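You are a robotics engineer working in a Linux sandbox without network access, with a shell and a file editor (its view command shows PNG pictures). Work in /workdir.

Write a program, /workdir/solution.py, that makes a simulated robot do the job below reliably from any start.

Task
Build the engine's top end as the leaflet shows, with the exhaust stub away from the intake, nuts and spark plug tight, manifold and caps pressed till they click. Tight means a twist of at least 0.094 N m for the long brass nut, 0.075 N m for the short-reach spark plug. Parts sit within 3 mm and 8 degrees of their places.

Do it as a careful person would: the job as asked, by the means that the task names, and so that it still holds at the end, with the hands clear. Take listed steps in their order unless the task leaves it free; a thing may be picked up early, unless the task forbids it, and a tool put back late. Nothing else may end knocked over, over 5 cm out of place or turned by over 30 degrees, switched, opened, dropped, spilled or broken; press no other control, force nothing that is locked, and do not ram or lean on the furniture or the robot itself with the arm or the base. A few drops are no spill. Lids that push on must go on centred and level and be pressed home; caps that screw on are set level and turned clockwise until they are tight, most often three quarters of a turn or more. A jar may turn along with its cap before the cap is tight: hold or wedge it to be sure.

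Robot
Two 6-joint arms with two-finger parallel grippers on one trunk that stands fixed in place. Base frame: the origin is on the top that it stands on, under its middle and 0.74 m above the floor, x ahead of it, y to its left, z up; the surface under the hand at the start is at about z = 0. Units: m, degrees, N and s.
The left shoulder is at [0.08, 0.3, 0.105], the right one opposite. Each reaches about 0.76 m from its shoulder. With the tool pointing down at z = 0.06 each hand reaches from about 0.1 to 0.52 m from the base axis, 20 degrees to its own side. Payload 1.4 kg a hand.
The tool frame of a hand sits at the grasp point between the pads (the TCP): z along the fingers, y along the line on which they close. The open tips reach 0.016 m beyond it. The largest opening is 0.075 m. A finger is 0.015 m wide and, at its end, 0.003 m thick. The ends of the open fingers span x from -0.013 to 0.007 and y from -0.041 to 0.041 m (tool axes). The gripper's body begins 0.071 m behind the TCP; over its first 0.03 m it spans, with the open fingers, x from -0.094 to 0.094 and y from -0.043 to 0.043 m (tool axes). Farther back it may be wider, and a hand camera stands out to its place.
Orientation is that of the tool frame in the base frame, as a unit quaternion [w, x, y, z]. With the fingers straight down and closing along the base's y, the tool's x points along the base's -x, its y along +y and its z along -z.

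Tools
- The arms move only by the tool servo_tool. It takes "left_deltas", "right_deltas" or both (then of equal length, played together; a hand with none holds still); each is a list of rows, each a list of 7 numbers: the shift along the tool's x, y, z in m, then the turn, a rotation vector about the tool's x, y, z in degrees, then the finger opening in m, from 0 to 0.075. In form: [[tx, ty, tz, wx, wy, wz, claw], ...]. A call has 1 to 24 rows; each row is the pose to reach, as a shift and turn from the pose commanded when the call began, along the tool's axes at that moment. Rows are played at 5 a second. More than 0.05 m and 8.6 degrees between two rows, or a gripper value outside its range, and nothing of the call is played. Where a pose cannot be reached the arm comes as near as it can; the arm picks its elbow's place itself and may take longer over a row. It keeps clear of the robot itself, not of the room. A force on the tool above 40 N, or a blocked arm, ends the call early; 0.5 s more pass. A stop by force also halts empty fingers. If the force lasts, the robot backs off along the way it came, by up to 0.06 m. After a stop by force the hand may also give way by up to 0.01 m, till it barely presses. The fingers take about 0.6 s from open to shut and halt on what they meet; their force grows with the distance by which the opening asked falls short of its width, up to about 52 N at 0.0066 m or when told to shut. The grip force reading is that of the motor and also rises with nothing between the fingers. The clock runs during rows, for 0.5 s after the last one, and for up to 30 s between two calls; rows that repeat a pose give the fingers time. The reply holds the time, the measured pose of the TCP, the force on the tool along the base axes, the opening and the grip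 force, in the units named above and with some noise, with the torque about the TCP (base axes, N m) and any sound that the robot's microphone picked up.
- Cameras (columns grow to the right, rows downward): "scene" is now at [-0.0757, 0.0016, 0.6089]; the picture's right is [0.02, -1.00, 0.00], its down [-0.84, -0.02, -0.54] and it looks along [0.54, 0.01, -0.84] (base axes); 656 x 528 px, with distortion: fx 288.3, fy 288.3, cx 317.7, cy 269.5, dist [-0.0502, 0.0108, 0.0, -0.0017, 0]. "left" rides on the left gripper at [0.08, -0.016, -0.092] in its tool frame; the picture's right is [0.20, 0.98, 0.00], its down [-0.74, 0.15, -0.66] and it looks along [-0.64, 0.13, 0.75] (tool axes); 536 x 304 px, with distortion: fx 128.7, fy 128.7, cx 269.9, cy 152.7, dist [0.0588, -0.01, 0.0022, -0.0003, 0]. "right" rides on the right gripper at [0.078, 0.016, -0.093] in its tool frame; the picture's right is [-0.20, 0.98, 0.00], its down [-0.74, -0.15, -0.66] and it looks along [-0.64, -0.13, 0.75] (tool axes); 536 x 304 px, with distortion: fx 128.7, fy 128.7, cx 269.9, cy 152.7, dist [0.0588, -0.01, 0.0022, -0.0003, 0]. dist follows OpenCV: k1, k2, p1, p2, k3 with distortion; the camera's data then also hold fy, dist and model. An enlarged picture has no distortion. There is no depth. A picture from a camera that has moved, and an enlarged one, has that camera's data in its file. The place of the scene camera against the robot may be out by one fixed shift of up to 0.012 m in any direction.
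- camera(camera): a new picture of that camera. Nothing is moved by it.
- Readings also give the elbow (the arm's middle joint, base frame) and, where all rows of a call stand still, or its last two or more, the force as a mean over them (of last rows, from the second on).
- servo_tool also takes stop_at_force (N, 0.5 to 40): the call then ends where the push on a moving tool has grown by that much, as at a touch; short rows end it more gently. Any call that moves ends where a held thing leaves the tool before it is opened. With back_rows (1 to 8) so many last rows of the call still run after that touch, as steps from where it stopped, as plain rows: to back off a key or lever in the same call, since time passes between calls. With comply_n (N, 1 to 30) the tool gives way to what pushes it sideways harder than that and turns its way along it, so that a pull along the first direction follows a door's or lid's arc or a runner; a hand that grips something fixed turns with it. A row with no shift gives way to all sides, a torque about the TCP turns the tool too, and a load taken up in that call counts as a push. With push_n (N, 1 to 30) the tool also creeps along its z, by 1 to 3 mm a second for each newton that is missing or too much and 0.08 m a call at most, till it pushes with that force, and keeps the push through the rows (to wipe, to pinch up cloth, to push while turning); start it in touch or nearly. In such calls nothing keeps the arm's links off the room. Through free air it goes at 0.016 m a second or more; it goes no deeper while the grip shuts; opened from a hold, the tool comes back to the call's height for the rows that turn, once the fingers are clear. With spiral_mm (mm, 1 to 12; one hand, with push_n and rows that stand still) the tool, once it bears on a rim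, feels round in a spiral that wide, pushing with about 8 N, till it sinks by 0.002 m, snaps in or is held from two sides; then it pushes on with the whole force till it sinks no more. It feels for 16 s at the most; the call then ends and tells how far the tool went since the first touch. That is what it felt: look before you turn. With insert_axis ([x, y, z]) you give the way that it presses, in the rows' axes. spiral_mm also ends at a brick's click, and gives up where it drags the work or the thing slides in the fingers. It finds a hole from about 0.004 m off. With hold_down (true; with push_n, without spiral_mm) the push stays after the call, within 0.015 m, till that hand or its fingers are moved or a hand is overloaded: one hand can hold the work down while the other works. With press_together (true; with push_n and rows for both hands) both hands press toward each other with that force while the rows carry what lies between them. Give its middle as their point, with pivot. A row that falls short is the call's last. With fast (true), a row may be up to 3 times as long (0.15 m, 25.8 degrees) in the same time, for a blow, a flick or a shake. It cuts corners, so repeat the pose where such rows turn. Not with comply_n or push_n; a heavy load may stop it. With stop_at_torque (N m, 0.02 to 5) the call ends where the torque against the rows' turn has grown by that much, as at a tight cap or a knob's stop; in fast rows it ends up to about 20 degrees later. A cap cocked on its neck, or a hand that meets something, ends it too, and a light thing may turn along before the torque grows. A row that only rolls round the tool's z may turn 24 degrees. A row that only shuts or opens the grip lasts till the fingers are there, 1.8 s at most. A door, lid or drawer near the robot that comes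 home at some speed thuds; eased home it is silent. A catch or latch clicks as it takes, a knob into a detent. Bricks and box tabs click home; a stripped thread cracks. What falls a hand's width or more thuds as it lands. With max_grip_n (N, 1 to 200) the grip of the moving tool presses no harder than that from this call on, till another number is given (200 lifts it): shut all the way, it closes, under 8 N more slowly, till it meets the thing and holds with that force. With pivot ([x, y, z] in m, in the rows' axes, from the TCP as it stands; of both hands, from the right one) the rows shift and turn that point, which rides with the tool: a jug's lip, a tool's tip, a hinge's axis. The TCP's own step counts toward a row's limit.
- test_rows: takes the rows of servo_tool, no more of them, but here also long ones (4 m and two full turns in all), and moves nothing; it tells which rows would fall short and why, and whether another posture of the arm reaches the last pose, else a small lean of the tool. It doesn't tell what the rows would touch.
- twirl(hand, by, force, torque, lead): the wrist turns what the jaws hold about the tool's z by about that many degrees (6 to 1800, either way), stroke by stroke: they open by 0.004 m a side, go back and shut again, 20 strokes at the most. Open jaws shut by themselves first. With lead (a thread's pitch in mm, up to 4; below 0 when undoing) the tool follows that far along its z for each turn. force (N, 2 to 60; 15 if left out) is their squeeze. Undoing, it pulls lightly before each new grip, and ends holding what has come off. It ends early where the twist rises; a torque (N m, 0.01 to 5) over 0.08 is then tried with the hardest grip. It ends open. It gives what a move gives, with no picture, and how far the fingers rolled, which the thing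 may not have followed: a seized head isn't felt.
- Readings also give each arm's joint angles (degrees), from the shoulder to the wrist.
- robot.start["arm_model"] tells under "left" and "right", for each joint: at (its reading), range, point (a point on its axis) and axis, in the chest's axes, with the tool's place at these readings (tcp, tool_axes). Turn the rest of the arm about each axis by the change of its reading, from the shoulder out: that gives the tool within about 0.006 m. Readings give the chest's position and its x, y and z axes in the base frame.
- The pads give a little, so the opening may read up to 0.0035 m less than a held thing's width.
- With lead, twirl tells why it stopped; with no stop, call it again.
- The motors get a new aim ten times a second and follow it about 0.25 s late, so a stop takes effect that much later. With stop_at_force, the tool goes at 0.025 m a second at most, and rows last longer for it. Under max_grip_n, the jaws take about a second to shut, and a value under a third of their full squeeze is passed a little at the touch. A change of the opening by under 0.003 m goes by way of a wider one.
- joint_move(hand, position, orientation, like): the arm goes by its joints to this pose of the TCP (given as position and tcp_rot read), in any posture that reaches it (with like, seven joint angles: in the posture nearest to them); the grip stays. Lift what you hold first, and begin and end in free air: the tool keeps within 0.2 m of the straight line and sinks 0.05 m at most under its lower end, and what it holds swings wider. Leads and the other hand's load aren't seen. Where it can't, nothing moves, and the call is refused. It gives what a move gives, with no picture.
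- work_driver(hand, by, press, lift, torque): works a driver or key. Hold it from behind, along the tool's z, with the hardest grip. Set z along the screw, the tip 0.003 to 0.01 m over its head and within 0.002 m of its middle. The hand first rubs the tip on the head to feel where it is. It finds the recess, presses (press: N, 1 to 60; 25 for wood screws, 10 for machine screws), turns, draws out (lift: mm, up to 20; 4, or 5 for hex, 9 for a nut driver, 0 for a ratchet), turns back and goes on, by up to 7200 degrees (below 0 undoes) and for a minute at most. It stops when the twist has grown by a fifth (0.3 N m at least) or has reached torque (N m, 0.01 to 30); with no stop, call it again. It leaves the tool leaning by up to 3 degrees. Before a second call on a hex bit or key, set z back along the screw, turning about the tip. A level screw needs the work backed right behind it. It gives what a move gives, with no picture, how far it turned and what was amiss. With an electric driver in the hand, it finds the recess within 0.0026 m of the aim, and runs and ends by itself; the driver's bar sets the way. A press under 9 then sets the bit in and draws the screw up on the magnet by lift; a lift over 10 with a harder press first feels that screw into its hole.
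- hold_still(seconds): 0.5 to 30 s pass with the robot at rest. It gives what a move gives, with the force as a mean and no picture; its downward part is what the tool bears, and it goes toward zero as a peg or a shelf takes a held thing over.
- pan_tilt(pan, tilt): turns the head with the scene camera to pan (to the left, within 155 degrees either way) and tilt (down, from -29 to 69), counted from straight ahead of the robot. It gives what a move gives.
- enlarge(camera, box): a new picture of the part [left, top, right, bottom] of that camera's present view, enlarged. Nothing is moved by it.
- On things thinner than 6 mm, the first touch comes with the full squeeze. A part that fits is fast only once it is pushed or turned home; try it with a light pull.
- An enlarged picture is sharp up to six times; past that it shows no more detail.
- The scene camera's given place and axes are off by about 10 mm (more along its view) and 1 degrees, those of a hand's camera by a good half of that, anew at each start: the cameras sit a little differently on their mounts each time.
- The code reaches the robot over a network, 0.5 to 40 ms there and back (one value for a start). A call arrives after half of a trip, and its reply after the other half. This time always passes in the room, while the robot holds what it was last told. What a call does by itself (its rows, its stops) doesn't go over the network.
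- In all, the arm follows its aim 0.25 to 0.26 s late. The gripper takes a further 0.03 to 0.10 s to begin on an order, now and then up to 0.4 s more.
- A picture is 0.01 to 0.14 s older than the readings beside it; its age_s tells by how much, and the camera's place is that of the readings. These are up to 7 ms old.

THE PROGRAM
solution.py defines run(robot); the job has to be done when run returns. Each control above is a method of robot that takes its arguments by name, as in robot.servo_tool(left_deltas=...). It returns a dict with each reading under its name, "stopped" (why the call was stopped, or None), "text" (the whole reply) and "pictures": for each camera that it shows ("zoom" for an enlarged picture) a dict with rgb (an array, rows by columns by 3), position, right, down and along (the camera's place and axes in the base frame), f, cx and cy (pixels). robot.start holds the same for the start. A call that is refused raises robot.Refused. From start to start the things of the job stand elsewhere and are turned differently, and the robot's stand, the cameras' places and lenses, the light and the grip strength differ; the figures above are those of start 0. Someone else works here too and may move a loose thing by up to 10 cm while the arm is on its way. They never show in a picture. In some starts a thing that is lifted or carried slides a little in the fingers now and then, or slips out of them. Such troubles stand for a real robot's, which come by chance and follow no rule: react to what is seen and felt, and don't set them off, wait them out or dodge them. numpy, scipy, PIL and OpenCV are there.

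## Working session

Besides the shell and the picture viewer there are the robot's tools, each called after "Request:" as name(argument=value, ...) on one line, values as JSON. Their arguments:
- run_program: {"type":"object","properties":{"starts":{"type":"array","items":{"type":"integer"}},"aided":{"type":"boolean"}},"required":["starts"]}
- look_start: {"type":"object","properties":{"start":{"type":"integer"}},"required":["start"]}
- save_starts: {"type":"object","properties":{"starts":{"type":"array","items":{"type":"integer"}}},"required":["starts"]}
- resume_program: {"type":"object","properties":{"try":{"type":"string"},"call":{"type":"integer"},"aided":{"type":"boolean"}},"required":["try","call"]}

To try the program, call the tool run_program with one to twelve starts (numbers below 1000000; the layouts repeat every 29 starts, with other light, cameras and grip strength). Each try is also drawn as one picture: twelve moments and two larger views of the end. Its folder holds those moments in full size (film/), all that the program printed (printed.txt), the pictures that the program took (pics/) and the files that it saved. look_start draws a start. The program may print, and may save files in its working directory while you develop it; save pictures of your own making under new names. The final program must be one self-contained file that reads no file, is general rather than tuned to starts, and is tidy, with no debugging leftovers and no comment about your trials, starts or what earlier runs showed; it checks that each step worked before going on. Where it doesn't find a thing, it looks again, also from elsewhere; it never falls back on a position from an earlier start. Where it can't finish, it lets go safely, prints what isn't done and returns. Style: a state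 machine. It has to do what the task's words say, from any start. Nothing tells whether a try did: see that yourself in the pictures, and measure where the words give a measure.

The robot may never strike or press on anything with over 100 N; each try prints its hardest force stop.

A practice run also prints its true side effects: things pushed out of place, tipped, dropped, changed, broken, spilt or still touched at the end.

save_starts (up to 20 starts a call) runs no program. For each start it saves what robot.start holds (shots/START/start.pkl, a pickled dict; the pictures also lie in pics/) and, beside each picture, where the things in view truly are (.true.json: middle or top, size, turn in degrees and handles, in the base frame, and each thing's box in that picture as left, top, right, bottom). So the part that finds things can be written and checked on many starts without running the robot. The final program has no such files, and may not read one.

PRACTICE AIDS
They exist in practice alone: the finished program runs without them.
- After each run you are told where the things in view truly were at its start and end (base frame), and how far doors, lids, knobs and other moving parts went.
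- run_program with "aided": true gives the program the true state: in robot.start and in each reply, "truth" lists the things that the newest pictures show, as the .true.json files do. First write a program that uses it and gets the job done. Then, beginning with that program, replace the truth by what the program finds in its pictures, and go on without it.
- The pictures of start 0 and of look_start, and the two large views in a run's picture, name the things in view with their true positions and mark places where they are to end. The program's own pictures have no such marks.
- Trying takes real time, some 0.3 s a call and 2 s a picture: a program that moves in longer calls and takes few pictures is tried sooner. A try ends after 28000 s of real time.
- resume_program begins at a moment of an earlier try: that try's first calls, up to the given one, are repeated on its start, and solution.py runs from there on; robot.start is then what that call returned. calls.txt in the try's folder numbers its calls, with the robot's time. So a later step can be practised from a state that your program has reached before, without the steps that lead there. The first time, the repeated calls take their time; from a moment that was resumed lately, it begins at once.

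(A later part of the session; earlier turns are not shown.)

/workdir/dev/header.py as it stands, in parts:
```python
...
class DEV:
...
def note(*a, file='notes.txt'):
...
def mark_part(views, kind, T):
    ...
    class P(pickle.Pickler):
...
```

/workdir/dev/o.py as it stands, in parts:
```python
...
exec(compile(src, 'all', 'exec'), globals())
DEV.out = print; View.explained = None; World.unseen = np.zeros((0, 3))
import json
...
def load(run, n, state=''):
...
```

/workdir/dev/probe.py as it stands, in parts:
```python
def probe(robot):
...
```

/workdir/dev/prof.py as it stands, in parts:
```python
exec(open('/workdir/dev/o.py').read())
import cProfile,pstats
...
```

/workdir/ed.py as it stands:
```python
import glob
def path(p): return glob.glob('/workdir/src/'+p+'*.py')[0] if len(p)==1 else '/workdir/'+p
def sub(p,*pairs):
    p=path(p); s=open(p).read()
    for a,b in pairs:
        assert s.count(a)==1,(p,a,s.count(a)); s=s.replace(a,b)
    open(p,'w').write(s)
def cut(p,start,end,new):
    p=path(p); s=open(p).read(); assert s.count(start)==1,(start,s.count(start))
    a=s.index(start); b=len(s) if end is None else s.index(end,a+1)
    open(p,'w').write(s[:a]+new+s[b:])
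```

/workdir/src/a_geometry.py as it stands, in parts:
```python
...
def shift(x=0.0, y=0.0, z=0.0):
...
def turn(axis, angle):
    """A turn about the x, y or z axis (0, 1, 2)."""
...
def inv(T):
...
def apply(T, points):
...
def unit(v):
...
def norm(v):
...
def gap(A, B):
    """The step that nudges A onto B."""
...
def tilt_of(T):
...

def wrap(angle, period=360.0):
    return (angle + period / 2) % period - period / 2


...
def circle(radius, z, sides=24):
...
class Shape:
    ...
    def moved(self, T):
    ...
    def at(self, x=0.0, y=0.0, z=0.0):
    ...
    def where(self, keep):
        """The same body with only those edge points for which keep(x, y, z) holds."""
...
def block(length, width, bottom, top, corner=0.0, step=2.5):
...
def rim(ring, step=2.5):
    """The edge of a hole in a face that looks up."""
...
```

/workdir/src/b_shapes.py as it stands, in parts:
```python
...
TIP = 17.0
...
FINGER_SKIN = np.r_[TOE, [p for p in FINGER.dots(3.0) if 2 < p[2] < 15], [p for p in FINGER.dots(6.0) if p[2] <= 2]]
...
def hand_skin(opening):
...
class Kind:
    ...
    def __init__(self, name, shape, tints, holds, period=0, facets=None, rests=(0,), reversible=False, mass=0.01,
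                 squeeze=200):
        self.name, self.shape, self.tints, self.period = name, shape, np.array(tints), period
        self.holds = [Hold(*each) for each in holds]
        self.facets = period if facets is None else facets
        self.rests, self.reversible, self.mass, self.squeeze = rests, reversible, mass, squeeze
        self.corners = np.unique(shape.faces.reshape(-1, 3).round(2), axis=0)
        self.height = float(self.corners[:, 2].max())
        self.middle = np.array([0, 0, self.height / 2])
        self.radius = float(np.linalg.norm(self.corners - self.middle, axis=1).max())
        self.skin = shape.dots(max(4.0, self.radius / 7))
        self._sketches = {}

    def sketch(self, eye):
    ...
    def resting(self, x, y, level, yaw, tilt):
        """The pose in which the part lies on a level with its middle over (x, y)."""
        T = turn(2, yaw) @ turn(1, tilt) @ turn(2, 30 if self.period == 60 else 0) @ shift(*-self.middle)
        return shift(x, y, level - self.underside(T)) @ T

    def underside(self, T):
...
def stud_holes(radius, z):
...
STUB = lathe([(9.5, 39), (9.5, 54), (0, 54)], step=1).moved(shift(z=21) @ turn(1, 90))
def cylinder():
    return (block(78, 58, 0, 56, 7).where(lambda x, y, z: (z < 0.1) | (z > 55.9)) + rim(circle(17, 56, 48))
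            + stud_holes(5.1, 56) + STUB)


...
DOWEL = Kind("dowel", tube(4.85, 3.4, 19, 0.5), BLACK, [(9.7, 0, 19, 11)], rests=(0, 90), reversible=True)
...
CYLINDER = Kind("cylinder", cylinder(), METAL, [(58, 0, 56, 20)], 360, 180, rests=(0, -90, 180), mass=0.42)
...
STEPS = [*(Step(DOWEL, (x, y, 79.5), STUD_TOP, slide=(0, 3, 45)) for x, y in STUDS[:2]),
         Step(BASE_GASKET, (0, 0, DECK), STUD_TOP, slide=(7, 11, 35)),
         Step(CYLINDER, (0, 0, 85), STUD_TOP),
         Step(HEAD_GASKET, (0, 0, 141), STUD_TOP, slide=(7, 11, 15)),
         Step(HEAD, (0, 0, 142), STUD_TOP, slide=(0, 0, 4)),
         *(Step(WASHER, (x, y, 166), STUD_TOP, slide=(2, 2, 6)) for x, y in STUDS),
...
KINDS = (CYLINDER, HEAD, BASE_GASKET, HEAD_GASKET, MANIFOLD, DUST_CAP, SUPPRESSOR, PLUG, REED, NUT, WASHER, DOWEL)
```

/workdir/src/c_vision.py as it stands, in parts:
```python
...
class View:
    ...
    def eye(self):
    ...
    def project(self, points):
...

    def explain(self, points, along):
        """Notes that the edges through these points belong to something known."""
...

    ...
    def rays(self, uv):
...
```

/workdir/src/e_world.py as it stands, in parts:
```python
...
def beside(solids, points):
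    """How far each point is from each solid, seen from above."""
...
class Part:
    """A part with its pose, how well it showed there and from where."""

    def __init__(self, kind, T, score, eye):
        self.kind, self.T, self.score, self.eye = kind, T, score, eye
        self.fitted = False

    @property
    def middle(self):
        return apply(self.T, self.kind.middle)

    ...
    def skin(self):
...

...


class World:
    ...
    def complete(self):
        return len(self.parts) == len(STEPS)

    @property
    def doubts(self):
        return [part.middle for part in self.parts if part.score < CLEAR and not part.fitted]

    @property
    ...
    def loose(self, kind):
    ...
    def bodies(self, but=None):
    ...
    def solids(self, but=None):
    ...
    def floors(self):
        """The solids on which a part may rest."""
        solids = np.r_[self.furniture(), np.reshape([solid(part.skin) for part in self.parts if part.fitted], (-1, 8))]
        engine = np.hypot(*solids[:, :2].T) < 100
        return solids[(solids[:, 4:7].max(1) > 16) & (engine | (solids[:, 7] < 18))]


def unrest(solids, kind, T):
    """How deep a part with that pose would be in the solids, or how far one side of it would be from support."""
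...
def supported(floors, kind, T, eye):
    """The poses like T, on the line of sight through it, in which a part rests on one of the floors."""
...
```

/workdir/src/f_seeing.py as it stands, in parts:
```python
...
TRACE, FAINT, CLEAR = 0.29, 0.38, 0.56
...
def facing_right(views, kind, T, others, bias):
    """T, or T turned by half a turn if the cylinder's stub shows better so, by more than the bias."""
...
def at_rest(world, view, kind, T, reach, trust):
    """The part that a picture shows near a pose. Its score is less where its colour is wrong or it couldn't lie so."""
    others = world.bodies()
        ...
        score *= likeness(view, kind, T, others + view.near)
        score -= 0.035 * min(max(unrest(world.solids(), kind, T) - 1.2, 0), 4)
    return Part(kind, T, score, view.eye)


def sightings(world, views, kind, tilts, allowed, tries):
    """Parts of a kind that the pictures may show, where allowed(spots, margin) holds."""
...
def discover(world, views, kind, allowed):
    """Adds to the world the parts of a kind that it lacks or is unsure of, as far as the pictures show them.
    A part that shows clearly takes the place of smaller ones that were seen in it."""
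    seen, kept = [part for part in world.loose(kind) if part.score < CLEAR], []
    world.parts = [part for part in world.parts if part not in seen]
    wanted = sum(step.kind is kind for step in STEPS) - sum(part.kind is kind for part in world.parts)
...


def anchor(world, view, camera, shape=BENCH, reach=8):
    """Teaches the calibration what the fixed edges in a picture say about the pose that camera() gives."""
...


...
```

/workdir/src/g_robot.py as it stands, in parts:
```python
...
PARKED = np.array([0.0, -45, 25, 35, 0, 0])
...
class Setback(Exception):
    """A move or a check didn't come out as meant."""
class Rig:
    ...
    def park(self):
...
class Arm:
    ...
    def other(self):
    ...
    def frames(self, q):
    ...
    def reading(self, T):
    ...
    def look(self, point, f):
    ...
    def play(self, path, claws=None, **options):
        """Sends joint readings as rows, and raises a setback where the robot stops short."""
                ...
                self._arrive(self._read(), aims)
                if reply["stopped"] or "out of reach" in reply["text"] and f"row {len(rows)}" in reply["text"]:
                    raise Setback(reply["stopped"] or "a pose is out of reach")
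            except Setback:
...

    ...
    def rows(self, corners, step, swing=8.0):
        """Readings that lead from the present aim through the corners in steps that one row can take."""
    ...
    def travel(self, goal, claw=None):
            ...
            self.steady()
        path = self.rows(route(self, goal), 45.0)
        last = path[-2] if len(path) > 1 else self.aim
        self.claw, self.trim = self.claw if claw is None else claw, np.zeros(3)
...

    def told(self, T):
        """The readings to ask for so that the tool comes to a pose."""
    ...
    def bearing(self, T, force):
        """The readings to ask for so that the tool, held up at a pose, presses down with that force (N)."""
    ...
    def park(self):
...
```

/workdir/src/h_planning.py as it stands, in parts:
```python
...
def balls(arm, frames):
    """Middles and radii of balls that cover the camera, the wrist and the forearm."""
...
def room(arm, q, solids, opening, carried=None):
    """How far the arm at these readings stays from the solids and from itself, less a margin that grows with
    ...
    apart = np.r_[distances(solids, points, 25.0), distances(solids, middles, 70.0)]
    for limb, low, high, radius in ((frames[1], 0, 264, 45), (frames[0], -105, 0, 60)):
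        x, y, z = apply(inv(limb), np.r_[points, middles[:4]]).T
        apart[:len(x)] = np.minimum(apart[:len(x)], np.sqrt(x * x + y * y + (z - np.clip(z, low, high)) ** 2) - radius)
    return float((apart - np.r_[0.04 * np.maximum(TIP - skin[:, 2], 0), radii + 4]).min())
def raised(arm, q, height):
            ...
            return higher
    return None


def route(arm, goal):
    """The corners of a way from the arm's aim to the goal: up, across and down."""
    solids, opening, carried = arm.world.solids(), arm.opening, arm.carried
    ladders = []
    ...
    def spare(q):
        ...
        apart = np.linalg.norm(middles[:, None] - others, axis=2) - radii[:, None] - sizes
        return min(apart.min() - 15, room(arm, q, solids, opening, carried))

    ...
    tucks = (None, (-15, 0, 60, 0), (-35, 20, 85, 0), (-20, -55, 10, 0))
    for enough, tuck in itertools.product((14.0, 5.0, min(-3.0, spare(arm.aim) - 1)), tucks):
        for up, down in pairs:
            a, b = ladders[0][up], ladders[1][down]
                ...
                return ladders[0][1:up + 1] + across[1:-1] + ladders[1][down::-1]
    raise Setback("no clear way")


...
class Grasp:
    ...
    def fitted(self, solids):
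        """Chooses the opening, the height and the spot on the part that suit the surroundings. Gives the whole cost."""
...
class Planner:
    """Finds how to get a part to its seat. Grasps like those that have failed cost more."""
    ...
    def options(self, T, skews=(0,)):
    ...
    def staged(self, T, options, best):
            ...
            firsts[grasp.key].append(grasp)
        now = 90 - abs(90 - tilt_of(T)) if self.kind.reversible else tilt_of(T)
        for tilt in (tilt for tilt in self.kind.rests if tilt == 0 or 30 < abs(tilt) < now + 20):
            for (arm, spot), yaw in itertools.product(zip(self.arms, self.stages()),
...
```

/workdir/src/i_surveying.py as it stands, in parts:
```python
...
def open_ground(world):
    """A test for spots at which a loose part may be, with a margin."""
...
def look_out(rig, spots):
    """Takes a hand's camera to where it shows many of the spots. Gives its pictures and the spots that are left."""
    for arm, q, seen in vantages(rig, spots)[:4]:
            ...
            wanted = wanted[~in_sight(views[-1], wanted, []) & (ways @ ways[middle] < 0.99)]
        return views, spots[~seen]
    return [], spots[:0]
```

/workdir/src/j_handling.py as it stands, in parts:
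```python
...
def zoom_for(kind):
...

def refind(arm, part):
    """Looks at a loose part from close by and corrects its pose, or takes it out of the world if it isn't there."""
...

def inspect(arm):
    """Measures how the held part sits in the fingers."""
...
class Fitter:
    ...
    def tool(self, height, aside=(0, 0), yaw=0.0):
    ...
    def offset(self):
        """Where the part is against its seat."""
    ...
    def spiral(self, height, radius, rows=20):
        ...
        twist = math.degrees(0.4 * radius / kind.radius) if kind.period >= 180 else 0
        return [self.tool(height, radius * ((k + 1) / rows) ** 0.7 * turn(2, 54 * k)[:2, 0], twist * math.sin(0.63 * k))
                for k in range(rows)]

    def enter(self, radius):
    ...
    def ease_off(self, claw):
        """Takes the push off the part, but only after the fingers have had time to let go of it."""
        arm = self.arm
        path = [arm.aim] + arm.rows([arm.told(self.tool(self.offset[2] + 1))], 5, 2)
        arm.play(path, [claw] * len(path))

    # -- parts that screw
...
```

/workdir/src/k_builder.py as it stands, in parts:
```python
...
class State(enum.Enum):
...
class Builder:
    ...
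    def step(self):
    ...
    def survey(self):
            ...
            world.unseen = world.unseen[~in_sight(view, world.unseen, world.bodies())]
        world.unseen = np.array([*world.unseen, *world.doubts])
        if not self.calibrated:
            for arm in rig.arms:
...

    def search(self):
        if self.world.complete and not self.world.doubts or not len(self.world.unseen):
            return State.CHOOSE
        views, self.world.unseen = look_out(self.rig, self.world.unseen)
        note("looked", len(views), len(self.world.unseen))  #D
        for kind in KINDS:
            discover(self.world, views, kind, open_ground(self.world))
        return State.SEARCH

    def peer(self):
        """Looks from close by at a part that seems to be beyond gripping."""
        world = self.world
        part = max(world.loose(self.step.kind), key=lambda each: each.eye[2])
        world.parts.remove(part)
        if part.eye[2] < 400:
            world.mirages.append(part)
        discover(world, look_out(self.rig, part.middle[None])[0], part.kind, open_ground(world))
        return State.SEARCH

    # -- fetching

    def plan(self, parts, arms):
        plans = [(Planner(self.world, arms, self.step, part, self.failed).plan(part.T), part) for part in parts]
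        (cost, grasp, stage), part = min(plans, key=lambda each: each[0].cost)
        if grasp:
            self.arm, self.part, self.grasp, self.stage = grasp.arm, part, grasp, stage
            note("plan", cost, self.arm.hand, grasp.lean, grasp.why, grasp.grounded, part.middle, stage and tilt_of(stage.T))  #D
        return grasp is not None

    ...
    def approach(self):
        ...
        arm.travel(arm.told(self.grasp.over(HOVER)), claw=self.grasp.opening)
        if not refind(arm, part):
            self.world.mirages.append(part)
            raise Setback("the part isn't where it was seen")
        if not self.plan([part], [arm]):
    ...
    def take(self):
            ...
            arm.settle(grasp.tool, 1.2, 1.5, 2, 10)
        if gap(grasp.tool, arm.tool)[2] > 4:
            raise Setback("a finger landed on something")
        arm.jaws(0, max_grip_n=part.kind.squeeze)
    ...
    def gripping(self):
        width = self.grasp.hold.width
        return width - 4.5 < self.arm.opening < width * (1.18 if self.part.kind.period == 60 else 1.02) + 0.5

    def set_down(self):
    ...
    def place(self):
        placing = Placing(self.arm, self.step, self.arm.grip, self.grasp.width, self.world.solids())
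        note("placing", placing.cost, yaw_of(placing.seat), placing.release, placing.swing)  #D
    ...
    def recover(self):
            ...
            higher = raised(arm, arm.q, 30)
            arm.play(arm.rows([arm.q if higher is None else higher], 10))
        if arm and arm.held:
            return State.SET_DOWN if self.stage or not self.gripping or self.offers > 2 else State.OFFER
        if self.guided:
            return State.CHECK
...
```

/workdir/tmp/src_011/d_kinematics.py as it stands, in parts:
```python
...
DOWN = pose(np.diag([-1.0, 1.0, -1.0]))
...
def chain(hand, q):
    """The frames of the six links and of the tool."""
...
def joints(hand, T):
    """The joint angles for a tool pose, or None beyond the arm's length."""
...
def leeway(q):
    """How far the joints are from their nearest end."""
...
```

```bash
cd /workdir && grep -h "SETBACK" runs/016_start6/notes.txt runs/015_start4/notes.txt | head -3; awk '$1>=92 && $1<=98' runs/016_start6/log.txt | cut -c1-170; awk '$1>=121 && $1<=126' runs/016_start6/log.txt | cut -c1-170; cat > dev/sc.py <<'E'
exec(open('/workdir/dev/o.py').read())
b=load('016_2',119,'FINISH'); arm=b.rig.arms[1]
arm.frames=lambda q: np.array(chain('right',q)); arm.mount=arm.given_mount
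far=np.array([[5000,5000,1,0,1,1,0,-100.]])
for l in open('runs/016_start2/probe.txt'):
    w=l.split(); z,lean,roll=map(int,w[2:5]); rows=[int(x) for x in re.search(r'row ([\d, ]+)\(',l).group(1).replace(',',' ').split()]
    k=24
    while k-1 in rows: k-=1
    if k==1: continue
    r=np.linspace(230,46,24)[k-1]+4
    T=shift(60,-300,z)@turn(2,20)@shift(r)@turn(1,lean)@turn(2,roll)@DOWN
    q=joints('right',T); F=arm.frames(q); m,rad=balls(arm,F); P=apply(T,hand_skin(25)); n=2*len(FINGER_SKIN)
    def rz(p): return np.c_[np.hypot(p[:,0]-60,p[:,1]+300),p[:,2]]
    f=rz(P[:n]); p=rz(P[n:]); 
    print(z,lean,roll,'r',r,'lee %.0f'%leeway(q),'room %.0f'%room(arm,q,far,25),'finger',f[f[:,0].argmin()],'palm',p[p[:,0].argmin()],'lens',rz(m[:1])[0],'wrist',rz(m[3:5]).ravel())
E
python3 dev/sc.py
```

```text
96 119s SETBACK stopped in row 3 (right hand): the held thing left the tool; the commanded pose is now the measured one
124 149s SETBACK stopped in row 3 (right hand): the held thing left the tool; the commanded pose is now the measured one
80 197s SETBACK stopped in row 16 (left hand): the arm was blocked (arm near the robot's body); the commanded pose is now the measured one
92 114s servo_tool right 2 {} [308.7 -120.2 111.2] F [-3.10 -2.30 6.10] M [0.15 -0.03 -0.04] w 27.30 49.80 wall 225 cpu 38
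93 116s servo_tool right 5 {} [308.8 -119.8 112.2] F [0.10 0.10 0.60] M [-0.03 -0.01 0.00] w 34.30 0.00 wall 227 cpu 38
94 117s servo_tool right 3 {'max_grip_n': 200} [307.6 -121.7 108.4] F [-1.80 -0.70 6.00] M [-0.02 -0.02 0.01] w 34.70 3.30 wall 229 cpu 38
95 118s servo_tool right 3 {} [304.0 -123.7 114.1] F [0.90 0.30 0.90] M [-0.03 0.07 -0.02] w 33.90 0.70 wall 230 cpu 38
96 119s joint_move right 0 {'hand': 'right', 'position': [0.304, -0.12370000000000005, 0.11409999999999991], 'orientation': [0.05099553808713618, -0.00699938758037815, 0.
97 120s servo_tool right 2 {'max_grip_n': 200} [303.9 -123.5 114.1] F [-1.90 0.10 -1.00] M [0.00 0.05 0.03] w 40.90 0.20 wall 232 cpu 38
98 122s servo_tool right 4 {} [304.2 -122.7 143.9] F [-1.90 -0.40 -2.20] M [0.02 -0.03 0.02] w 40.90 0.00 wall 234 cpu 38
121 144s servo_tool right 2 {} [309.6 -120.1 116.1] F [0.30 0.70 14.4] M [-0.21 0.17 -0.04] w 33.30 50.00 wall 271 cpu 40
122 145s servo_tool right 7 {} [309.5 -120.5 116.7] F [-1.10 0.20 0.60] M [-0.01 0.02 -0.02] w 42.30 0.10 wall 273 cpu 40
123 147s servo_tool right 3 {'max_grip_n': 200} [310.8 -120.5 94.8] F [0.10 0.40 -0.90] M [0.02 0.00 -0.01] w 42.70 2.10 wall 275 cpu 40
124 149s joint_move right 0 {'hand': 'right', 'position': [0.3108000000000002, -0.12049999999999997, 0.09480000000000004], 'orientation': [0.01400617107939622, -0.0090039
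125 150s servo_tool right 2 {'max_grip_n': 200} [310.5 -120.5 94.7] F [-0.70 -0.10 0.40] M [0.01 0.01 0.00] w 48.60 0.00 wall 279 cpu 40
126 151s servo_tool right 3 {} [310.8 -121.0 122.2] F [-1.50 -0.30 -1.50] M [0.03 -0.05 -0.04] w 48.60 0.10 wall 280 cpu 40
15 0 0 r 162.0 lee 36 room -6 finger [154.8  64. ] palm [158.1 107. ] lens [ 78.6 117.9] wrist [206. 130. 206. 181.]
15 0 50 r 122.0 lee 27 room -6 finger [92.9 75. ] palm [ 89.4 107. ] lens [ 75.1 117.9] wrist [154. 130. 154. 181.]
15 0 90 r 122.0 lee 23 room 10 finger [85.9 64. ] palm [ 78.1 107. ] lens [134.2 117.9] wrist [129.7 130.  129.7 181. ]
15 0 115 r 138.0 lee 21 room 12 finger [89. 75.] palm [ 81.1 107. ] lens [179.  117.9] wrist [125.9 130.  125.9 181. ]
15 20 0 r 122.0 lee 26 room -10 finger [111.3   1.1] palm [139.2  73.7] lens [ 78.9 141. ] wrist [202.7 108.  220.1 155.9]
15 20 50 r 82.0 lee 24 room -1 finger [61.6  4.4] palm [73.3 84.7] lens [ 74.7 135.4] wrist [151.7 113.4 168.8 161.3]
15 20 90 r 106.0 lee 22 room 20 finger [85.6  4.3] palm [85.6 87.4] lens [150.4 118. ] wrist [151.8 123.1 168.6 171. ]
15 20 115 r 114.0 lee 17 room 15 finger [85.5 80.1] palm [81.8 94.7] lens [187.9 105.1] wrist [141.6 129.4 158.4 177.3]
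15 40 0 r 82.0 lee 19 room -17 finger [67.6  5.8] palm [118.2  64.3] lens [ 84.6 148.9] wrist [189.6  74.8 222.4 113.9]
15 40 50 r 74.0 lee 18 room -9 finger [51.3 12.1] palm [89.1 85. ] lens [102.1 138.4] wrist [172.9  84.9 205.2 124. ]
15 40 90 r 82.0 lee 14 room -1 finger [59.2 11.9] palm [87.6 90. ] lens [158.9 105.8] wrist [162.  103.1 193.8 142.2]
15 40 115 r 90.0 lee 11 room 6 finger [66.2 12.8] palm [ 86.7 101.3] lens [191.1  81.4] wrist [154.9 115.  186.8 154.1]
50 0 0 r 146.0 lee 28 room -12 finger [138.9  99. ] palm [142.1 142. ] lens [ 63.2 152.9] wrist [190. 165. 190. 216.]
50 0 50 r 106.0 lee 22 room -1 finger [ 77.3 110. ] palm [ 74.1 142. ] lens [ 64.9 152.9] wrist [138.4 165.  138.4 216. ]
50 0 90 r 130.0 lee 22 room 19 finger [93.9 99. ] palm [ 86.1 142. ] lens [140.5 152.9] wrist [137.2 165.  137.2 216. ]
50 0 115 r 146.0 lee 20 room 21 finger [ 96.2 102.7] palm [ 88.3 142. ] lens [186.1 152.9] wrist [133.5 165.  133.5 216. ]
50 20 0 r 106.0 lee 17 room -18 finger [95.4 36.1] palm [123.2 108.7] lens [ 63.5 176. ] wrist [186.7 143.  204.1 190.9]
50 20 50 r 90.0 lee 15 room 9 finger [69.6 39.4] palm [ 80.8 119.7] lens [ 80.4 170.4] wrist [159.5 148.4 176.6 196.3]
50 20 90 r 106.0 lee 12 room 20 finger [85.6 39.3] palm [ 85.6 122.4] lens [150.4 153. ] wrist [151.8 158.1 168.6 206. ]
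50 20 115 r 114.0 lee 10 room 18 finger [ 85.5 115.1] palm [ 81.8 129.7] lens [187.9 140.1] wrist [141.6 164.4 158.4 212.3]
50 40 0 r 82.0 lee 10 room -18 finger [67.6 40.8] palm [118.2  99.3] lens [ 84.6 183.9] wrist [189.6 109.8 222.4 148.9]
50 40 50 r 82.0 lee 9 room -1 finger [59.3 47.1] palm [ 96.8 120. ] lens [109.  173.4] wrist [180.8 119.9 213.1 159. ]
50 40 90 r 90.0 lee 5 room 7 finger [67.2 46.9] palm [ 95.6 125. ] lens [165.7 140.8] wrist [169.7 138.1 201.6 177.2]
50 40 115 r 98.0 lee 1 room 14 finger [74.2 47.8] palm [ 94.3 136.3] lens [198.3 116.4] wrist [162.6 150.  194.6 189.1]
90 0 0 r 114.0 lee 15 room -18 finger [107.2 139. ] palm [110.1 182. ] lens [ 33.9 192.9] wrist [158. 205. 158. 256.]
90 0 50 r 98.0 lee 11 room 5 finger [ 69.5 150. ] palm [ 66.7 182. ] lens [ 60.8 192.9] wrist [130.7 205.  130.7 256. ]
90 0 90 r 114.0 lee 10 room 20 finger [ 77.9 139. ] palm [ 70.1 182. ] lens [128.1 192.9] wrist [122.2 205.  122.2 256. ]
90 0 115 r 130.0 lee 9 room 21 finger [ 81.7 139. ] palm [ 73.9 174.2] lens [172.  192.9] wrist [118.3 205.  118.3 256. ]
90 20 0 r 90.0 lee 6 room -18 finger [79.5 76.1] palm [107.2 148.7] lens [ 48.4 216. ] wrist [170.7 183.  188.1 230.9]
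90 20 50 r 98.0 lee 5 room 17 finger [77.6 79.4] palm [ 88.4 159.7] lens [ 86.6 210.4] wrist [167.3 188.4 184.5 236.3]
90 20 90 r 106.0 lee 2 room 21 finger [85.6 79.3] palm [ 85.6 162.4] lens [150.4 193. ] wrist [151.8 198.1 168.6 246. ]
90 20 115 r 122.0 lee 0 room 21 finger [ 92.8 155.9] palm [ 89.1 169.7] lens [195.  180.1] wrist [149.3 204.4 166.2 252.3]
90 40 0 r 74.0 lee 1 room -19 finger [59.8 80.8] palm [110.3 139.3] lens [ 76.8 223.9] wrist [181.6 149.8 214.4 188.9]
```

```bash
cd /workdir && awk '$1>=90 && $1<=97 || $1>=119 && $1<=125' runs/016_start6/calls.txt; awk '$1>=88 && $1<=98 || $1>=119 && $1<=126' runs/016_start6/notes.txt | cut -c1-200;  awk '$1>=112 && $1<=116' runs/016_start2/log.txt | cut -c1-150;  awk '$1>=112 && $1<=116' runs/016_start2/calls.txt; awk '$1>=126 && $1<=130' runs/016_start31/log.txt | cut -c1-150; awk '$1>=117 && $1<=121' runs/016_start8/log.txt | cut -c1-150
```

```text
90 112.0 s servo_tool
91 113.2 s servo_tool
92 114.1 s servo_tool
93 115.9 s servo_tool
94 117.4 s servo_tool
95 118.5 s servo_tool
96 119.2 s joint_move
97 120.4 s servo_tool
119 141.6 s servo_tool
120 142.6 s servo_tool
121 143.7 s servo_tool
122 145.1 s servo_tool
123 147.3 s servo_tool
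124 148.6 s joint_move
125 149.7 s servo_tool
88 110s settled 3 [-1.24 0.45 -0.48] trim [-0.73 -0.22 2.42]
88 110s == PRESS manifold
89 111s lower 0 [-0.66 -1.33 11.8 -0.33 0.24 -0.04]
90 112s lower 0 [0.09 -0.47 3.41 -0.15 -0.02 -0.25]
91 113s press 6 0 [-0.74 -0.82 1.41 -0.46 0.18 -0.12]
92 114s !! {'heard': 'snap'}
92 114s press 10 0 [-0.41 -0.47 0.06 -0.45 0.24 -0.07]
93 116s !! {'right hand out of reach, approached as far as the arm can': "row 1 (row 1: the arm can't take that pose from this posture; short by 0.0 m and 3.0 degrees)"}
93 116s == RELEASE manifold
93 116s released [-0.23 0.21 0.49 -0.25 0.18 -0.07]
95 118s !! {'stopped': 'stopped in row 3 (right hand): the held thing left the tool; the commanded pose is now the measured one'}
96 119s SETBACK stopped in row 3 (right hand): the held thing left the tool; the commanded pose is now the measured one
96 119s == RECOVER manifold
98 122s == CHECK manifold
119 142s press 6 0 [0.34 -1.60 0.54 -0.09 0.17 -0.28]
120 143s press 10 0 [0.62 -1.27 0.21 -0.10 0.05 -0.30]
121 144s !! {'heard': 'snap'}
121 144s press 14 0 [-0.25 -0.72 -0.87 -0.28 0.08 -0.03]
122 145s !! {'right hand out of reach, approached as far as the arm can': "row 1 (row 1: the arm can't take that pose from this posture; short by 0.0 m and 3.0 degrees)"}
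122 145s == RELEASE red cap
122 145s released [-0.54 -0.60 -0.85 -0.18 0.07 -0.03]
123 147s !! {'stopped': 'stopped in row 3 (right hand): the held thing left the tool; the commanded pose is now the measured one'}
124 149s SETBACK stopped in row 3 (right hand): the held thing left the tool; the commanded pose is now the measured one
124 149s == RECOVER red cap
126 151s == CHECK red cap
112 139s servo_tool right 2 {} [263.4 20.4 119.6] F [4.70 4.90 4.50] M [-0.08 0.06 -0.01] w 33.30 55.70 wall 262 cpu 41
113 140s servo_tool right 3 {} [264.4 19.5 117.3] F [3.90 4.10 8.10] M [-0.15 0.09 0.04] w 33.30 56.20 wall 264 cpu 41
114 142s servo_tool right 5 {} [263.8 17.7 112.9] F [-0.50 -0.10 -1.40] M [0.00 0.01 -0.05] w 42.30 0.00 wall 266 cpu 41
115 143s servo_tool right 3 {'max_grip_n': 200} [263.4 18.0 113.8] F [-1.10 -0.70 -0.70] M [-0.04 -0.01 -0.04] w 42.30 0.10 wall 267 cpu 41
116 144s servo_tool right 2 {} [264.3 19.3 131.6] F [-1.50 -1.30 -1.20] M [0.01 -0.01 -0.02] w 42.30 0.00 wall 268 cpu 41
112 106.0 s servo_tool
113 106.0 s enlarge
114 106.1 s enlarge
115 109.3 s servo_tool
116 109.3 s enlarge
126 163s servo_tool right 3 {} [261.5 20.1 120.1] F [-3.50 -3.20 5.30] M [0.00 -0.08 -0.04] w 33.30 55.70 wall 294 cpu 41
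127 164s servo_tool right 2 {} [262.1 20.2 118.6] F [-1.10 0.50 9.80] M [-0.14 0.11 0.00] w 33.30 55.90 wall 296 cpu 41
128 166s servo_tool right 7 {} [261.2 21.4 116.3] F [5.60 6.30 1.10] M [-0.01 0.07 0.10] w 41.80 0.00 wall 299 cpu 41
129 168s servo_tool right 3 {'max_grip_n': 200} [261.2 21.9 118.8] F [-0.20 0.10 -0.60] M [0.03 -0.03 0.03] w 41.80 0.00 wall 300 cpu 41
130 168s servo_tool right 2 {} [261.8 22.2 137.2] F [-1.80 -2.10 -1.40] M [0.06 0.00 0.03] w 41.80 0.10 wall 301 cpu 41
117 134s servo_tool right 2 {} [307.2 -119.7 117.5] F [4.40 2.80 7.70] M [-0.09 0.12 -0.02] w 33.60 53.00 wall 257 cpu 35
118 135s servo_tool right 2 {} [306.7 -119.6 115.7] F [-1.10 -1.00 6.60] M [0.04 0.13 0.04] w 33.60 52.60 wall 259 cpu 35
119 137s servo_tool right 6 {} [307.5 -118.6 115.5] F [0.50 1.00 1.30] M [-0.06 0.01 -0.01] w 42.60 0.10 wall 262 cpu 35
120 139s servo_tool right 3 {'max_grip_n': 200} [308.3 -119.2 115.4] F [-0.10 0.10 -0.90] M [-0.02 -0.04 -0.01] w 42.60 0.00 wall 264 cpu 35
121 140s servo_tool right 2 {} [309.3 -119.7 130.4] F [-0.70 -0.20 -2.00] M [0.01 -0.04 -0.02] w 42.60 0.10 wall 264 cpu 35
```

```bash
cd /workdir && for f in runs/0{09,1}*/notes.txt; do grep "out of reach, app" $f | while read n t rest; do echo "${f:5:11} $(grep -m1 "^$n " ${f%notes.txt}log.txt | cut -d' ' -f1,2,5-8 | cut -c1-34) prev $(grep -m1 "^$((n-1)) " ${f%notes.txt}log.txt | cut -d' ' -f2) ${rest:62:130}"; done; done | grep -v "other arm" | head -20
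```

```text
011_start58 96 93s 3 {} [262.5 -316.1 prev 92s : row 1 (row 1: the arm would meet the robot's body; short by 0.015 m and 0.0 degrees)"] {'right hand out of reach, approached as 
011_start58 97 93s 1 {} [262.5 -316.2 prev 93s : row 1 (row 1: the arm would meet the robot's body; short by 0.004 m and 0.0 degrees)"] {'right hand out of reach, approached as 
011_start58 102 96s 3 {} [262.4 -316.1 prev  : row 2 (row 2: the arm would meet the robot's body; short by 0.004 m and 0.0 degrees)"] {'right hand out of reach, approached as 
011_start58 104 98s 2 {} [262.5 -316.7 prev 97s : row 2 (row 2: the arm would meet the robot's body; short by 0.003 m and 0.0 degrees)"] {'right hand out of reach, approached as 
011_start58 107 101s 12 {} [258.0 -317.9 prev  : row 10 (row 10: joint 4 at its end (1 is at the shoulder); short by 0.002 m and 5.0 degrees)'] {'right hand out of reach, approa
012_start9/ 383 647s 22 {} [72.3 -200.1 prev 643s : "row 20 (row 20: the arm would meet the robot's body; short by 0.005 m and 0.0 degrees)", 'stops so far': '1, the hardest at 40 
012_start9/ 386 658s 23 {} [71.4 -200.7 prev 653s : "row 21 (row 21: the arm would meet the robot's body; short by 0.013 m and 0.0 degrees)", 'stops so far': '1, the hardest at 40 
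012_start9/ 391 672s 23 {} [74.8 -201.6 prev 667s : "row 21 (row 21: the arm would meet the robot's body; short by 0.014 m and 0.0 degrees)", 'stops so far': '1, the hardest at 40 
012_start9/ 394 684s 23 {} [73.8 -199.0 prev 678s : "row 21 (row 21: the arm would meet the robot's body; short by 0.013 m and 0.0 degrees)", 'stops so far': '1, the hardest at 40 
012_start9/ 397 695s 23 {} [74.0 -199.1 prev 690s : "row 21 (row 21: the arm would meet the robot's body; short by 0.012 m and 0.0 degrees)", 'stops so far': '1, the hardest at 40 
013_start9/ 369 798s 20 {} [176.5 161.6 prev  : "row 19 (row 19: the arm would meet the robot's body; short by 0.006 m and 0.0 degrees)"}
015_start4/ 79 196s 18 {} [116.7 192.3 prev 192s cked (arm near the robot's body); the commanded pose is now the measured one", 'left hand out of reach, approached as far as the a
015_start4/ 81 212s 17 {} [68.3 206.7 prev 197s : "row 16 (row 16: the arm would meet the robot's body; short by 0.006 m and 1.0 degrees)"}
015_start4/ 83 214s 21 {} [67.1 207.8 prev  : "row 1 (row 1: the arm would meet the robot's body; short by 0.012 m and 3.0 degrees)"}
016_start6/ 93 116s 5 {} [308.8 -119.8 prev 114s ': "row 1 (row 1: the arm can't take that pose from this posture; short by 0.0 m and 3.0 degrees)"}
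016_start6/ 122 145s 7 {} [309.5 -120.5 prev 144s ': "row 1 (row 1: the arm can't take that pose from this posture; short by 0.0 m and 3.0 degrees)"}
```

```bash
cd /workdir && cat dev/why.py; cat > dev/sc2.py <<'E'
exec(open('/workdir/dev/o.py').read())
from scipy.optimize import least_squares
Ts=[]
for l in open('runs/016_start2/probe.txt'):
    w=l.split(); z,lean,roll=map(int,w[2:5]); rows=[int(x) for x in re.search(r'row ([\d, ]+)\(',l).group(1).replace(',',' ').split()]
    k=24
    while k-1 in rows: k-=1
    if k==1: continue
    r=np.linspace(230,46,24)[k-1]+4
    Ts.append(((z,lean,roll),shift(0,0,z)@shift(r)@turn(1,lean)@turn(2,roll)@DOWN))
def ds(p,T):
    B=np.array([(p[0],0,p[1]),(p[3],p[4],p[5]),(p[3],-p[4],p[5]),(p[7],p[8],p[9])]); R=np.array([p[2],p[6],p[6],p[10]])
    x,y,z=apply(T,B).T
    return np.sqrt(x*x+y*y+np.maximum(z-p[11],0)**2)-R
best=None; rng=np.random.default_rng(0); p0=np.array([0,0,75,-30,40,-80,85,78,16,-93,80,130.])
for i in range(40):
    r=least_squares(lambda p:np.r_[[ds(p,T).min() for _,T in Ts],0.03*(p-p0)],p0+rng.normal(0,12,12))
    if best is None or r.cost<best.cost: best=r
print(best.x,best.fun[:len(Ts)],[int(ds(best.x,T).argmin()) for _,T in Ts])
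E
python3 dev/sc2.py; time python3 dev/why.py 015_4:304:PEER
```

```text
exec(open('/workdir/dev/o.py').read())
for a in sys.argv[1:]:
    run,n,st=a.split(':'); b=load(run,int(n),st); W=b.world
    for p in W.loose(b.step.kind)[:2]:
        P=Planner(W,b.rig.arms,b.step,p,[]); o=P.options(p.T); t=time.time(); c,g,s=P.plan(p.T); t=time.time()-t
        ok=[g for g in o[::max(1,len(o)//150)] if g.fitted(P.solids)<1e9]
        print(a,p.kind.name,'%.2f'%p.score,p.middle,'tilt %.0f yaw %.0f under %.1f unrest %.1f'%(tilt_of(p.T),yaw_of(p.T),p.kind.underside(p.T),unrest(P.solids,p.kind,p.T)),'opts',len(o),'ok',len(ok),'leans',sorted({abs(g.lean) for g in ok})[:3],'=> %.1f'%c,g and (g.arm.hand,g.lean,g.why,round(g.span-g.width),'%.1f'%g.whole_cost),s and ('%.0f'%tilt_of(s.T),s.T[:2,3],'%.1f'%s.whole_cost),'%.1fs'%t)
[ -0.4  -0.3  74.5 -28.7 130.5 -18.9  30.1 130.1  60.4 -59.4  63.8 172.9] [ 4.5 -2.4 -0.2 -0.  -0.1  0.2  0.3 -0.9 -0.  -1.6 -0.8 -0.9 -1.3  1.6 -1.4  2.9 -3.3 -1.8  0.3 -0.9  0.3  0.8 -1.3  0.8 -1.3  4.9  3.  -1.   0.2 -0.4  0.3
 -0.4 -0. ] [3, 3, 1, 1, 3, 3, 1, 1, 3, 3, 1, 1, 3, 3, 1, 1, 3, 3, 1, 1, 3, 3, 1, 1, 3, 3, 1, 1, 3, 3, 1, 1, 0]
015_4:304:PEER dowel 0.60 [-112.2 -355.5    4.4] tilt 90 yaw 4 under -0.5 unrest 0.5 opts 286 ok 0 leans [] => inf None None 40.6s
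real	0m43.146s
user	0m42.636s
sys	0m0.500s
```

```bash
cd /workdir && cat > dev/t.py <<'E'
exec(open('/workdir/dev/o.py').read())
b=load('015_4',304,'PEER'); W=b.world; p=W.loose(DOWEL)[0]
P=Planner(W,b.rig.arms,b.step,p,[]); o=P.options(p.T); S=P.solids
near=S[beside(S,p.middle[None])[:,0]<70]; print(near[near[:,7]>0])
for g in sorted(o,key=lambda g:(g.azimuth,g.lean)):
    if abs(g.tool[2,1])<0.1 and abs(g.lean)<=65 and g.lean%10==0:
        q=g.arm.reading(shift(z=4)@g.tool); ds=[room(g.arm,q,S[k:k+1],14) for k in range(len(S))]; k=np.argsort(ds)[:3]
        print(g.arm.hand,g.azimuth,g.lean,'%.1f'%g.cost,[(int(ds[i]),S[i,[0,1,7]].round().tolist()) for i in k])
E
python3 dev/t.py
```

```text
[[  -7.8 -290.3    0.     1.   100.    92.5    0.     9. ]
 [ -93.3 -383.3    1.     0.     0.     0.     3.3   10.4]
 [-200.3 -304.6    1.     0.     0.     0.    45.   140. ]
 [-200.3 -304.6    0.     1.   100.    34.     0.     2. ]]
right 0 -60 0.8 [(-9, [0.0, -25.0, 8.0]), (-9, [0.0, 0.0, 84.0]), (-9, [-0.0, -0.0, 78.0])]
right 0 -50 1.4 [(-6, [-8.0, -290.0, 9.0]), (-4, [28.0, -348.0, 30.0]), (-4, [30.0, -358.0, 30.0])]
right 0 -40 2.2 [(-25, [-8.0, -290.0, 9.0]), (-20, [28.0, -348.0, 30.0]), (-20, [30.0, -343.0, 30.0])]
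right 0 -30 3.2 [(-44, [-8.0, -290.0, 9.0]), (-43, [28.0, -348.0, 30.0]), (-43, [30.0, -343.0, 30.0])]
right 0 50 1.9 [(-48, [0.0, -25.0, 8.0]), (-48, [0.0, 0.0, 84.0]), (-48, [-0.0, -0.0, 78.0])]
right 0 60 1.1 [(-35, [0.0, -25.0, 8.0]), (-35, [0.0, 0.0, 84.0]), (-35, [-0.0, -0.0, 78.0])]
right 180 -60 0.9 [(-53, [0.0, -25.0, 8.0]), (-53, [0.0, 0.0, 84.0]), (-53, [-0.0, -0.0, 78.0])]
right 180 -50 1.4 [(-53, [0.0, -25.0, 8.0]), (-53, [0.0, 0.0, 84.0]), (-53, [-0.0, -0.0, 78.0])]
right 180 -40 2.1 [(-53, [0.0, -25.0, 8.0]), (-53, [0.0, 0.0, 84.0]), (-53, [-0.0, -0.0, 78.0])]
right 180 -30 3.7 [(-53, [0.0, -25.0, 8.0]), (-53, [0.0, 0.0, 84.0]), (-53, [-0.0, -0.0, 78.0])]
```

```bash
cd /workdir && PYTHONPATH=. python3 - <<'E'
from ed import *
cut('a','def wrap(','# ----','')
sub('h',
('''    for limb, low, high, radius in ((frames[1], 0, 264, 45), (frames[0], -105, 0, 60)):
        x, y, z = apply(inv(limb), np.r_[points, middles[:4]]).T
''','''    kept_off = np.r_[62 + 0.16 * (TIP - skin[:, 2]), [54] * 4]
    for limb, low, high, radius in ((frames[1], 40, 264, 36), (frames[0], -105, 35, kept_off)):
        x, y, z = apply(inv(limb), np.r_[points, middles[:4]]).T
'''),
("apart.min() - 15,","apart.min() - 40,"),
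('''    for enough, tuck in itertools.product((14.0, 5.0, min(-3.0, spare(arm.aim) - 1)), tucks):
''','''    for enough, tuck in itertools.product((14.0, 5.0, min(-3.0, spare(arm.aim) - 1))[:3 if at_a_pinch else 2], tucks):
'''),
('''def route(arm, goal):
    """The corners of a way from the arm's aim to the goal: up, across and down."""
''','''def route(arm, goal, at_a_pinch):
    """The corners of a way from the arm's aim to the goal: up, across and down. None where there is no clear one."""
'''),
('''    raise Setback("no clear way")
''','''    return None
'''))
sub('g',
('''                if reply["stopped"] or "out of reach" in reply["text"] and f"row {len(rows)}" in reply["text"]:
''','''                if reply["stopped"] or "out of reach" in reply["text"]:
'''),
('''        path = self.rows(route(self, goal), 45.0)
''','''        alone = self.other.parked or self.other.held is not None or goal is PARKED or not self.other.watching
        corners = route(self, goal, alone)
        if not corners and not alone:
            self.other.park()
            corners = route(self, goal, True)
        if not corners:
            raise Setback("there is no clear way")
        path = self.rows(corners, 45.0)
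'''.replace("self.other.parked or self.other.held is not None or goal is PARKED or not self.other.watching","not self.other.watching or goal is PARKED")))
sub('b',
('''    return (block(78, 58, 0, 56, 7).where(lambda x, y, z: (z < 0.1) | (z > 55.9)) + rim(circle(17, 56, 48))
            + stud_holes(5.1, 56) + STUB)
''','''    holes = rim(circle(17, 0, 48)) + stud_holes(5.1, 0)
    return (block(78, 58, 0, 56, 7).where(lambda x, y, z: (z < 0.1) | (z > 55.9)) + STUB
            + holes.at(z=56) + holes.moved(turn(0, 180)))
'''),
('''        self._sketches = {}
''','''        self._sketches, self._rests = {}, {}
'''),
('''        T = turn(2, yaw) @ turn(1, tilt) @ turn(2, 30 if self.period == 60 else 0) @ shift(*-self.middle)
        return shift(x, y, level - self.underside(T)) @ T
''','''        if (yaw, tilt) not in self._rests:
            T = turn(2, yaw) @ turn(1, tilt) @ turn(2, 30 if self.period == 60 else 0) @ shift(*-self.middle)
            self._rests[yaw, tilt] = shift(z=-self.underside(T)) @ T
        return shift(x, y, level) @ self._rests[yaw, tilt]

    def tilt(self, T):
        """How far the part is from standing as it is fitted."""
        return 90 - abs(90 - tilt_of(T)) if self.reversible else tilt_of(T)
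'''))
sub('h',("        now = 90 - abs(90 - tilt_of(T)) if self.kind.reversible else tilt_of(T)\n","        now = self.kind.tilt(T)\n"))
sub('e',
('''    """A part with its pose, how well it showed there and from where."""
''','''    """A part with its pose, how well it showed there and from where. It is suspect if a second look didn't show it."""
'''),
("        self.fitted = False\n","        self.fitted = self.suspect = False\n"),
('''        return len(self.parts) == len(STEPS)
''','''        return sum(not part.suspect for part in self.parts) == len(STEPS)
'''),
('''        return [part.middle for part in self.parts if part.score < CLEAR and not part.fitted]
''','''        return [part for part in self.parts if part.score < CLEAR and not part.suspect]
'''),
('''        engine = np.hypot(*solids[:, :2].T) < 100
        return solids[(solids[:, 4:7].max(1) > 16) & (engine | (solids[:, 7] < 18))]
''','''        engine = np.hypot(*solids[:, :2].T) < 100
        return solids[(solids[:, 4:6].max(1) > 16) & (engine | (solids[:, 7] < 18))]
'''))
sub('f',
('''        score -= 0.035 * min(max(unrest(world.solids(), kind, T) - 1.2, 0), 4)
''','''        score -= 0.035 * min(max(unrest(world.solids(), kind, T) - 1.2, 0), 4)
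        score -= (0.1 if kind.radius > 40 else 0.02) * (kind.tilt(T) > 45)
'''),
('''Its score is less where its colour is wrong or it couldn't lie so."""''','''It scores less where its colour or the way it lies is unlikely."""'''),
('''    """Adds to the world the parts of a kind that it lacks or is unsure of, as far as the pictures show them.
''','''    """Adds to the world the parts of a kind that it lacks or suspects, as far as the pictures show them.
'''),
('''    seen, kept = [part for part in world.loose(kind) if part.score < CLEAR], []
''','''    seen, kept = [part for part in world.loose(kind) if part.suspect], []
'''),
('''def anchor(''','''def confirm(world, view, part):
    """Corrects a loose part's pose by a picture from elsewhere, or suspects it if that doesn't show it."""
    kind, middle, sight = part.kind, part.middle, unit(part.eye - part.middle)
    world.parts.remove(part)
    seen = [at_rest(world, view, kind, T, 8, 0.55) for T in [part.T] + supported(world.floors(), kind, part.T, part.eye)]
    for tilt in kind.rests:
        seen += sightings(world, [view], kind, [tilt],
                          lambda spots, margin: np.linalg.norm(spots - middle, axis=1) < 35 + margin, 4)
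    best = max(seen, key=lambda found: found.score - 0.012 * min(norm(np.cross(found.middle - middle, sight)), 8))
    note("refind", kind.name, best.score, best.middle - middle, "z", kind.underside(best.T), "tilt", tilt_of(best.T), "unrest", unrest(world.solids(), kind, best.T))  #D
    mark_part([view], kind, best.T)  #D
    part.suspect = best.score < FAINT
    if part.suspect:
        part.score = min(part.score, FAINT + 0.05)
    else:
        if kind is CYLINDER and best.T[:3, 0] @ part.T[:3, 0] < 0:
            best.T = best.T @ turn(2, 180)
        part.T, part.eye = facing_right([view], kind, best.T, world.bodies(), 10), best.eye
        part.score = max(best.score, CLEAR)
    world.parts.append(part)


def anchor('''))
cut('j','def refind(','def inspect(','')
sub('j',
('''        path = [arm.aim] + arm.rows([arm.told(self.tool(self.offset[2] + 1))], 5, 2)
        arm.play(path, [claw] * len(path))
''','''        here = self.tool(self.offset[2])
        lighter = arm.rows([arm.bearing(here, 5)], 5, 2)
        freed = [arm.bearing(here, force) for force in (4, 2.5, 1, -1)]
        arm.play(lighter + freed, [0] * len(lighter) + [claw] * len(freed))
'''),
('''"""Takes the push off the part, but only after the fingers have had time to let go of it."""''',
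 '''"""Takes the push off the part. The fingers let go while some of it is left, so that they can't pull it off."""'''))
sub('i',
('''    """Takes a hand's camera to where it shows many of the spots. Gives its pictures and the spots that are left."""''',
 '''    """Takes a hand's camera to where it shows many of the spots. Gives its pictures and which spots are dealt with."""'''),
("        return views, spots[~seen]\n    return [], spots[:0]","        return views, seen\n    return [], np.ones(len(spots), bool)"))
sub('k',
('''        world.unseen = np.array([*world.unseen, *world.doubts])
''',''),
('''        if not refind(arm, part):
            self.world.mirages.append(part)
''','''        view = arm.look(part.middle, min(380.0, 1.2 * zoom_for(part.kind)))
        anchor(self.world, view, arm.camera_pose)
        confirm(self.world, view, part)
        if part.suspect:
            self.world.parts.remove(part)
            self.world.mirages.append(part)
'''),
('''        width = self.grasp.hold.width
        return width - 4.5 < self.arm.opening < width * (1.18 if self.part.kind.period == 60 else 1.02) + 0.5
''','''        kind = self.part.kind
        return any(hold.width - 4.5 < self.arm.opening < hold.width * (1.18 if kind.period == 60 else 1.02) + 0.5
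                   for hold in kind.holds)
'''),
("self.arm.grip, self.grasp.width, self.world.solids())","self.arm.grip, max(self.grasp.width, self.arm.opening), self.world.solids())"),
('''        if gap(grasp.tool, arm.tool)[2] > 4:
''','''        if gap(grasp.tool, arm.tool)[2] > 4 and grasp.snug:
            arm.play([arm.told(shift(*aside) @ grasp.tool) for aside in (*coil(2.5, 14), (0, 0))])
        if gap(grasp.tool, arm.tool)[2] > 4:
'''),
('''            arm.play(arm.rows([arm.q if higher is None else higher], 10))
''','''            arm.play(arm.rows([arm.q if higher is None else higher], 10))
        if arm and arm.other.watching and "reach" in self.setbacks[-1]:
            arm.other.park()
'''))
cut('k','    def search(self):','    # -- fetching','''    def search(self):
        """Looks with a hand's camera at parts that showed faintly and, while one is missing, where no picture has."""
        world, doubts = self.world, self.world.doubts
        blind = world.unseen[:0] if world.complete else world.unseen
        if not doubts and not len(blind):
            return State.CHOOSE
        views, seen = look_out(self.rig, np.array([*(part.middle for part in doubts), *blind]))
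        world.unseen = np.delete(world.unseen, np.flatnonzero(seen[len(doubts):]), 0)
        note("looked", len(views), len(world.unseen))  #D
        for part in itertools.compress(doubts, seen):
            part.score = CLEAR
            if views:
                confirm(world, max(views, key=lambda view: unit(part.middle - view.eye) @ view.rays(view.middle)), part)
        for kind in KINDS:
            discover(world, views, kind, open_ground(world))
        return State.SEARCH

    def peer(self):
        """Looks from close by at a part that seems to be beyond gripping."""
        world = self.world
        part = max(world.loose(self.step.kind), key=lambda each: each.eye[2])
        world.parts.remove(part)
        if part.eye[2] < 400:
            world.mirages.append(part)
        discover(world, look_out(self.rig, part.middle[None])[0], part.kind, open_ground(world))
        return State.SEARCH

'''.replace("view.rays(view.middle)","unit(view.rays((view.width / 2, view.height / 2)))").replace('''                confirm(world, max(views, key=lambda view: unit(part.middle - view.eye) @ unit(view.rays((view.width / 2, view.height / 2)))), part)
''','''                confirm(world, max(views, key=lambda view: view.inside(part.middle)), part)
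'''))
sub('c',('''    def explain(''','''    def inside(self, point):
        """How many pixels a point is from the picture's border."""
        u, v = self.project(point)
        return min(u, v, self.width - u, self.height - v)

    def explain('''))
sub('j',('''        return [self.tool(height, radius * ((k + 1) / rows) ** 0.7 * turn(2, 54 * k)[:2, 0], twist * math.sin(0.63 * k))
                for k in range(rows)]
''','''        return [self.tool(height, aside, twist * math.sin(0.63 * k)) for k, aside in enumerate(coil(radius, rows))]
'''),
('''def inspect(''','''def coil(radius, count):
    """Level steps along a spiral that widens to a radius."""
    return [radius * ((k + 1) / count) ** 0.7 * turn(2, 54 * k)[:2, 0] for k in range(count)]


def inspect('''))
E
sed -n 88,100p src/a_geometry.py; sed -i 's/DEV.out = print;/DEV.out = print; Part.suspect = False;/' dev/o.py; python3 dev/t.py | tail -10 | head -4; time python3 dev/why.py 015_4:304:PEER
```

```text
def tilt_of(T):
    return math.degrees(math.acos(max(-1.0, min(1.0, T[2, 2]))))


# ---------------------------------------------------------------- shapes

def circle(radius, z, sides=24):
    a = (np.arange(sides) + 0.5) * 2 * np.pi / sides
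    return np.c_[radius * np.cos(a), radius * np.sin(a), np.full(sides, z)]


right 0 -60 0.8 [(-5, [-8.0, -290.0, 9.0]), (0, [0.0, -25.0, 8.0]), (0, [-0.0, -0.0, 78.0])]
right 0 -50 1.4 [(-6, [-8.0, -290.0, 9.0]), (-4, [28.0, -348.0, 30.0]), (-4, [30.0, -358.0, 30.0])]
right 0 -40 2.2 [(-25, [-8.0, -290.0, 9.0]), (-20, [28.0, -348.0, 30.0]), (-20, [30.0, -343.0, 30.0])]
right 0 -30 3.2 [(-44, [-8.0, -290.0, 9.0]), (-43, [28.0, -348.0, 30.0]), (-43, [30.0, -343.0, 30.0])]
015_4:304:PEER dowel 0.60 [-112.2 -355.5    4.4] tilt 90 yaw 4 under -0.5 unrest 0.5 opts 286 ok 0 leans [] => inf None None 36.3s
real	0m39.081s
user	0m38.630s
sys	0m0.444s
```

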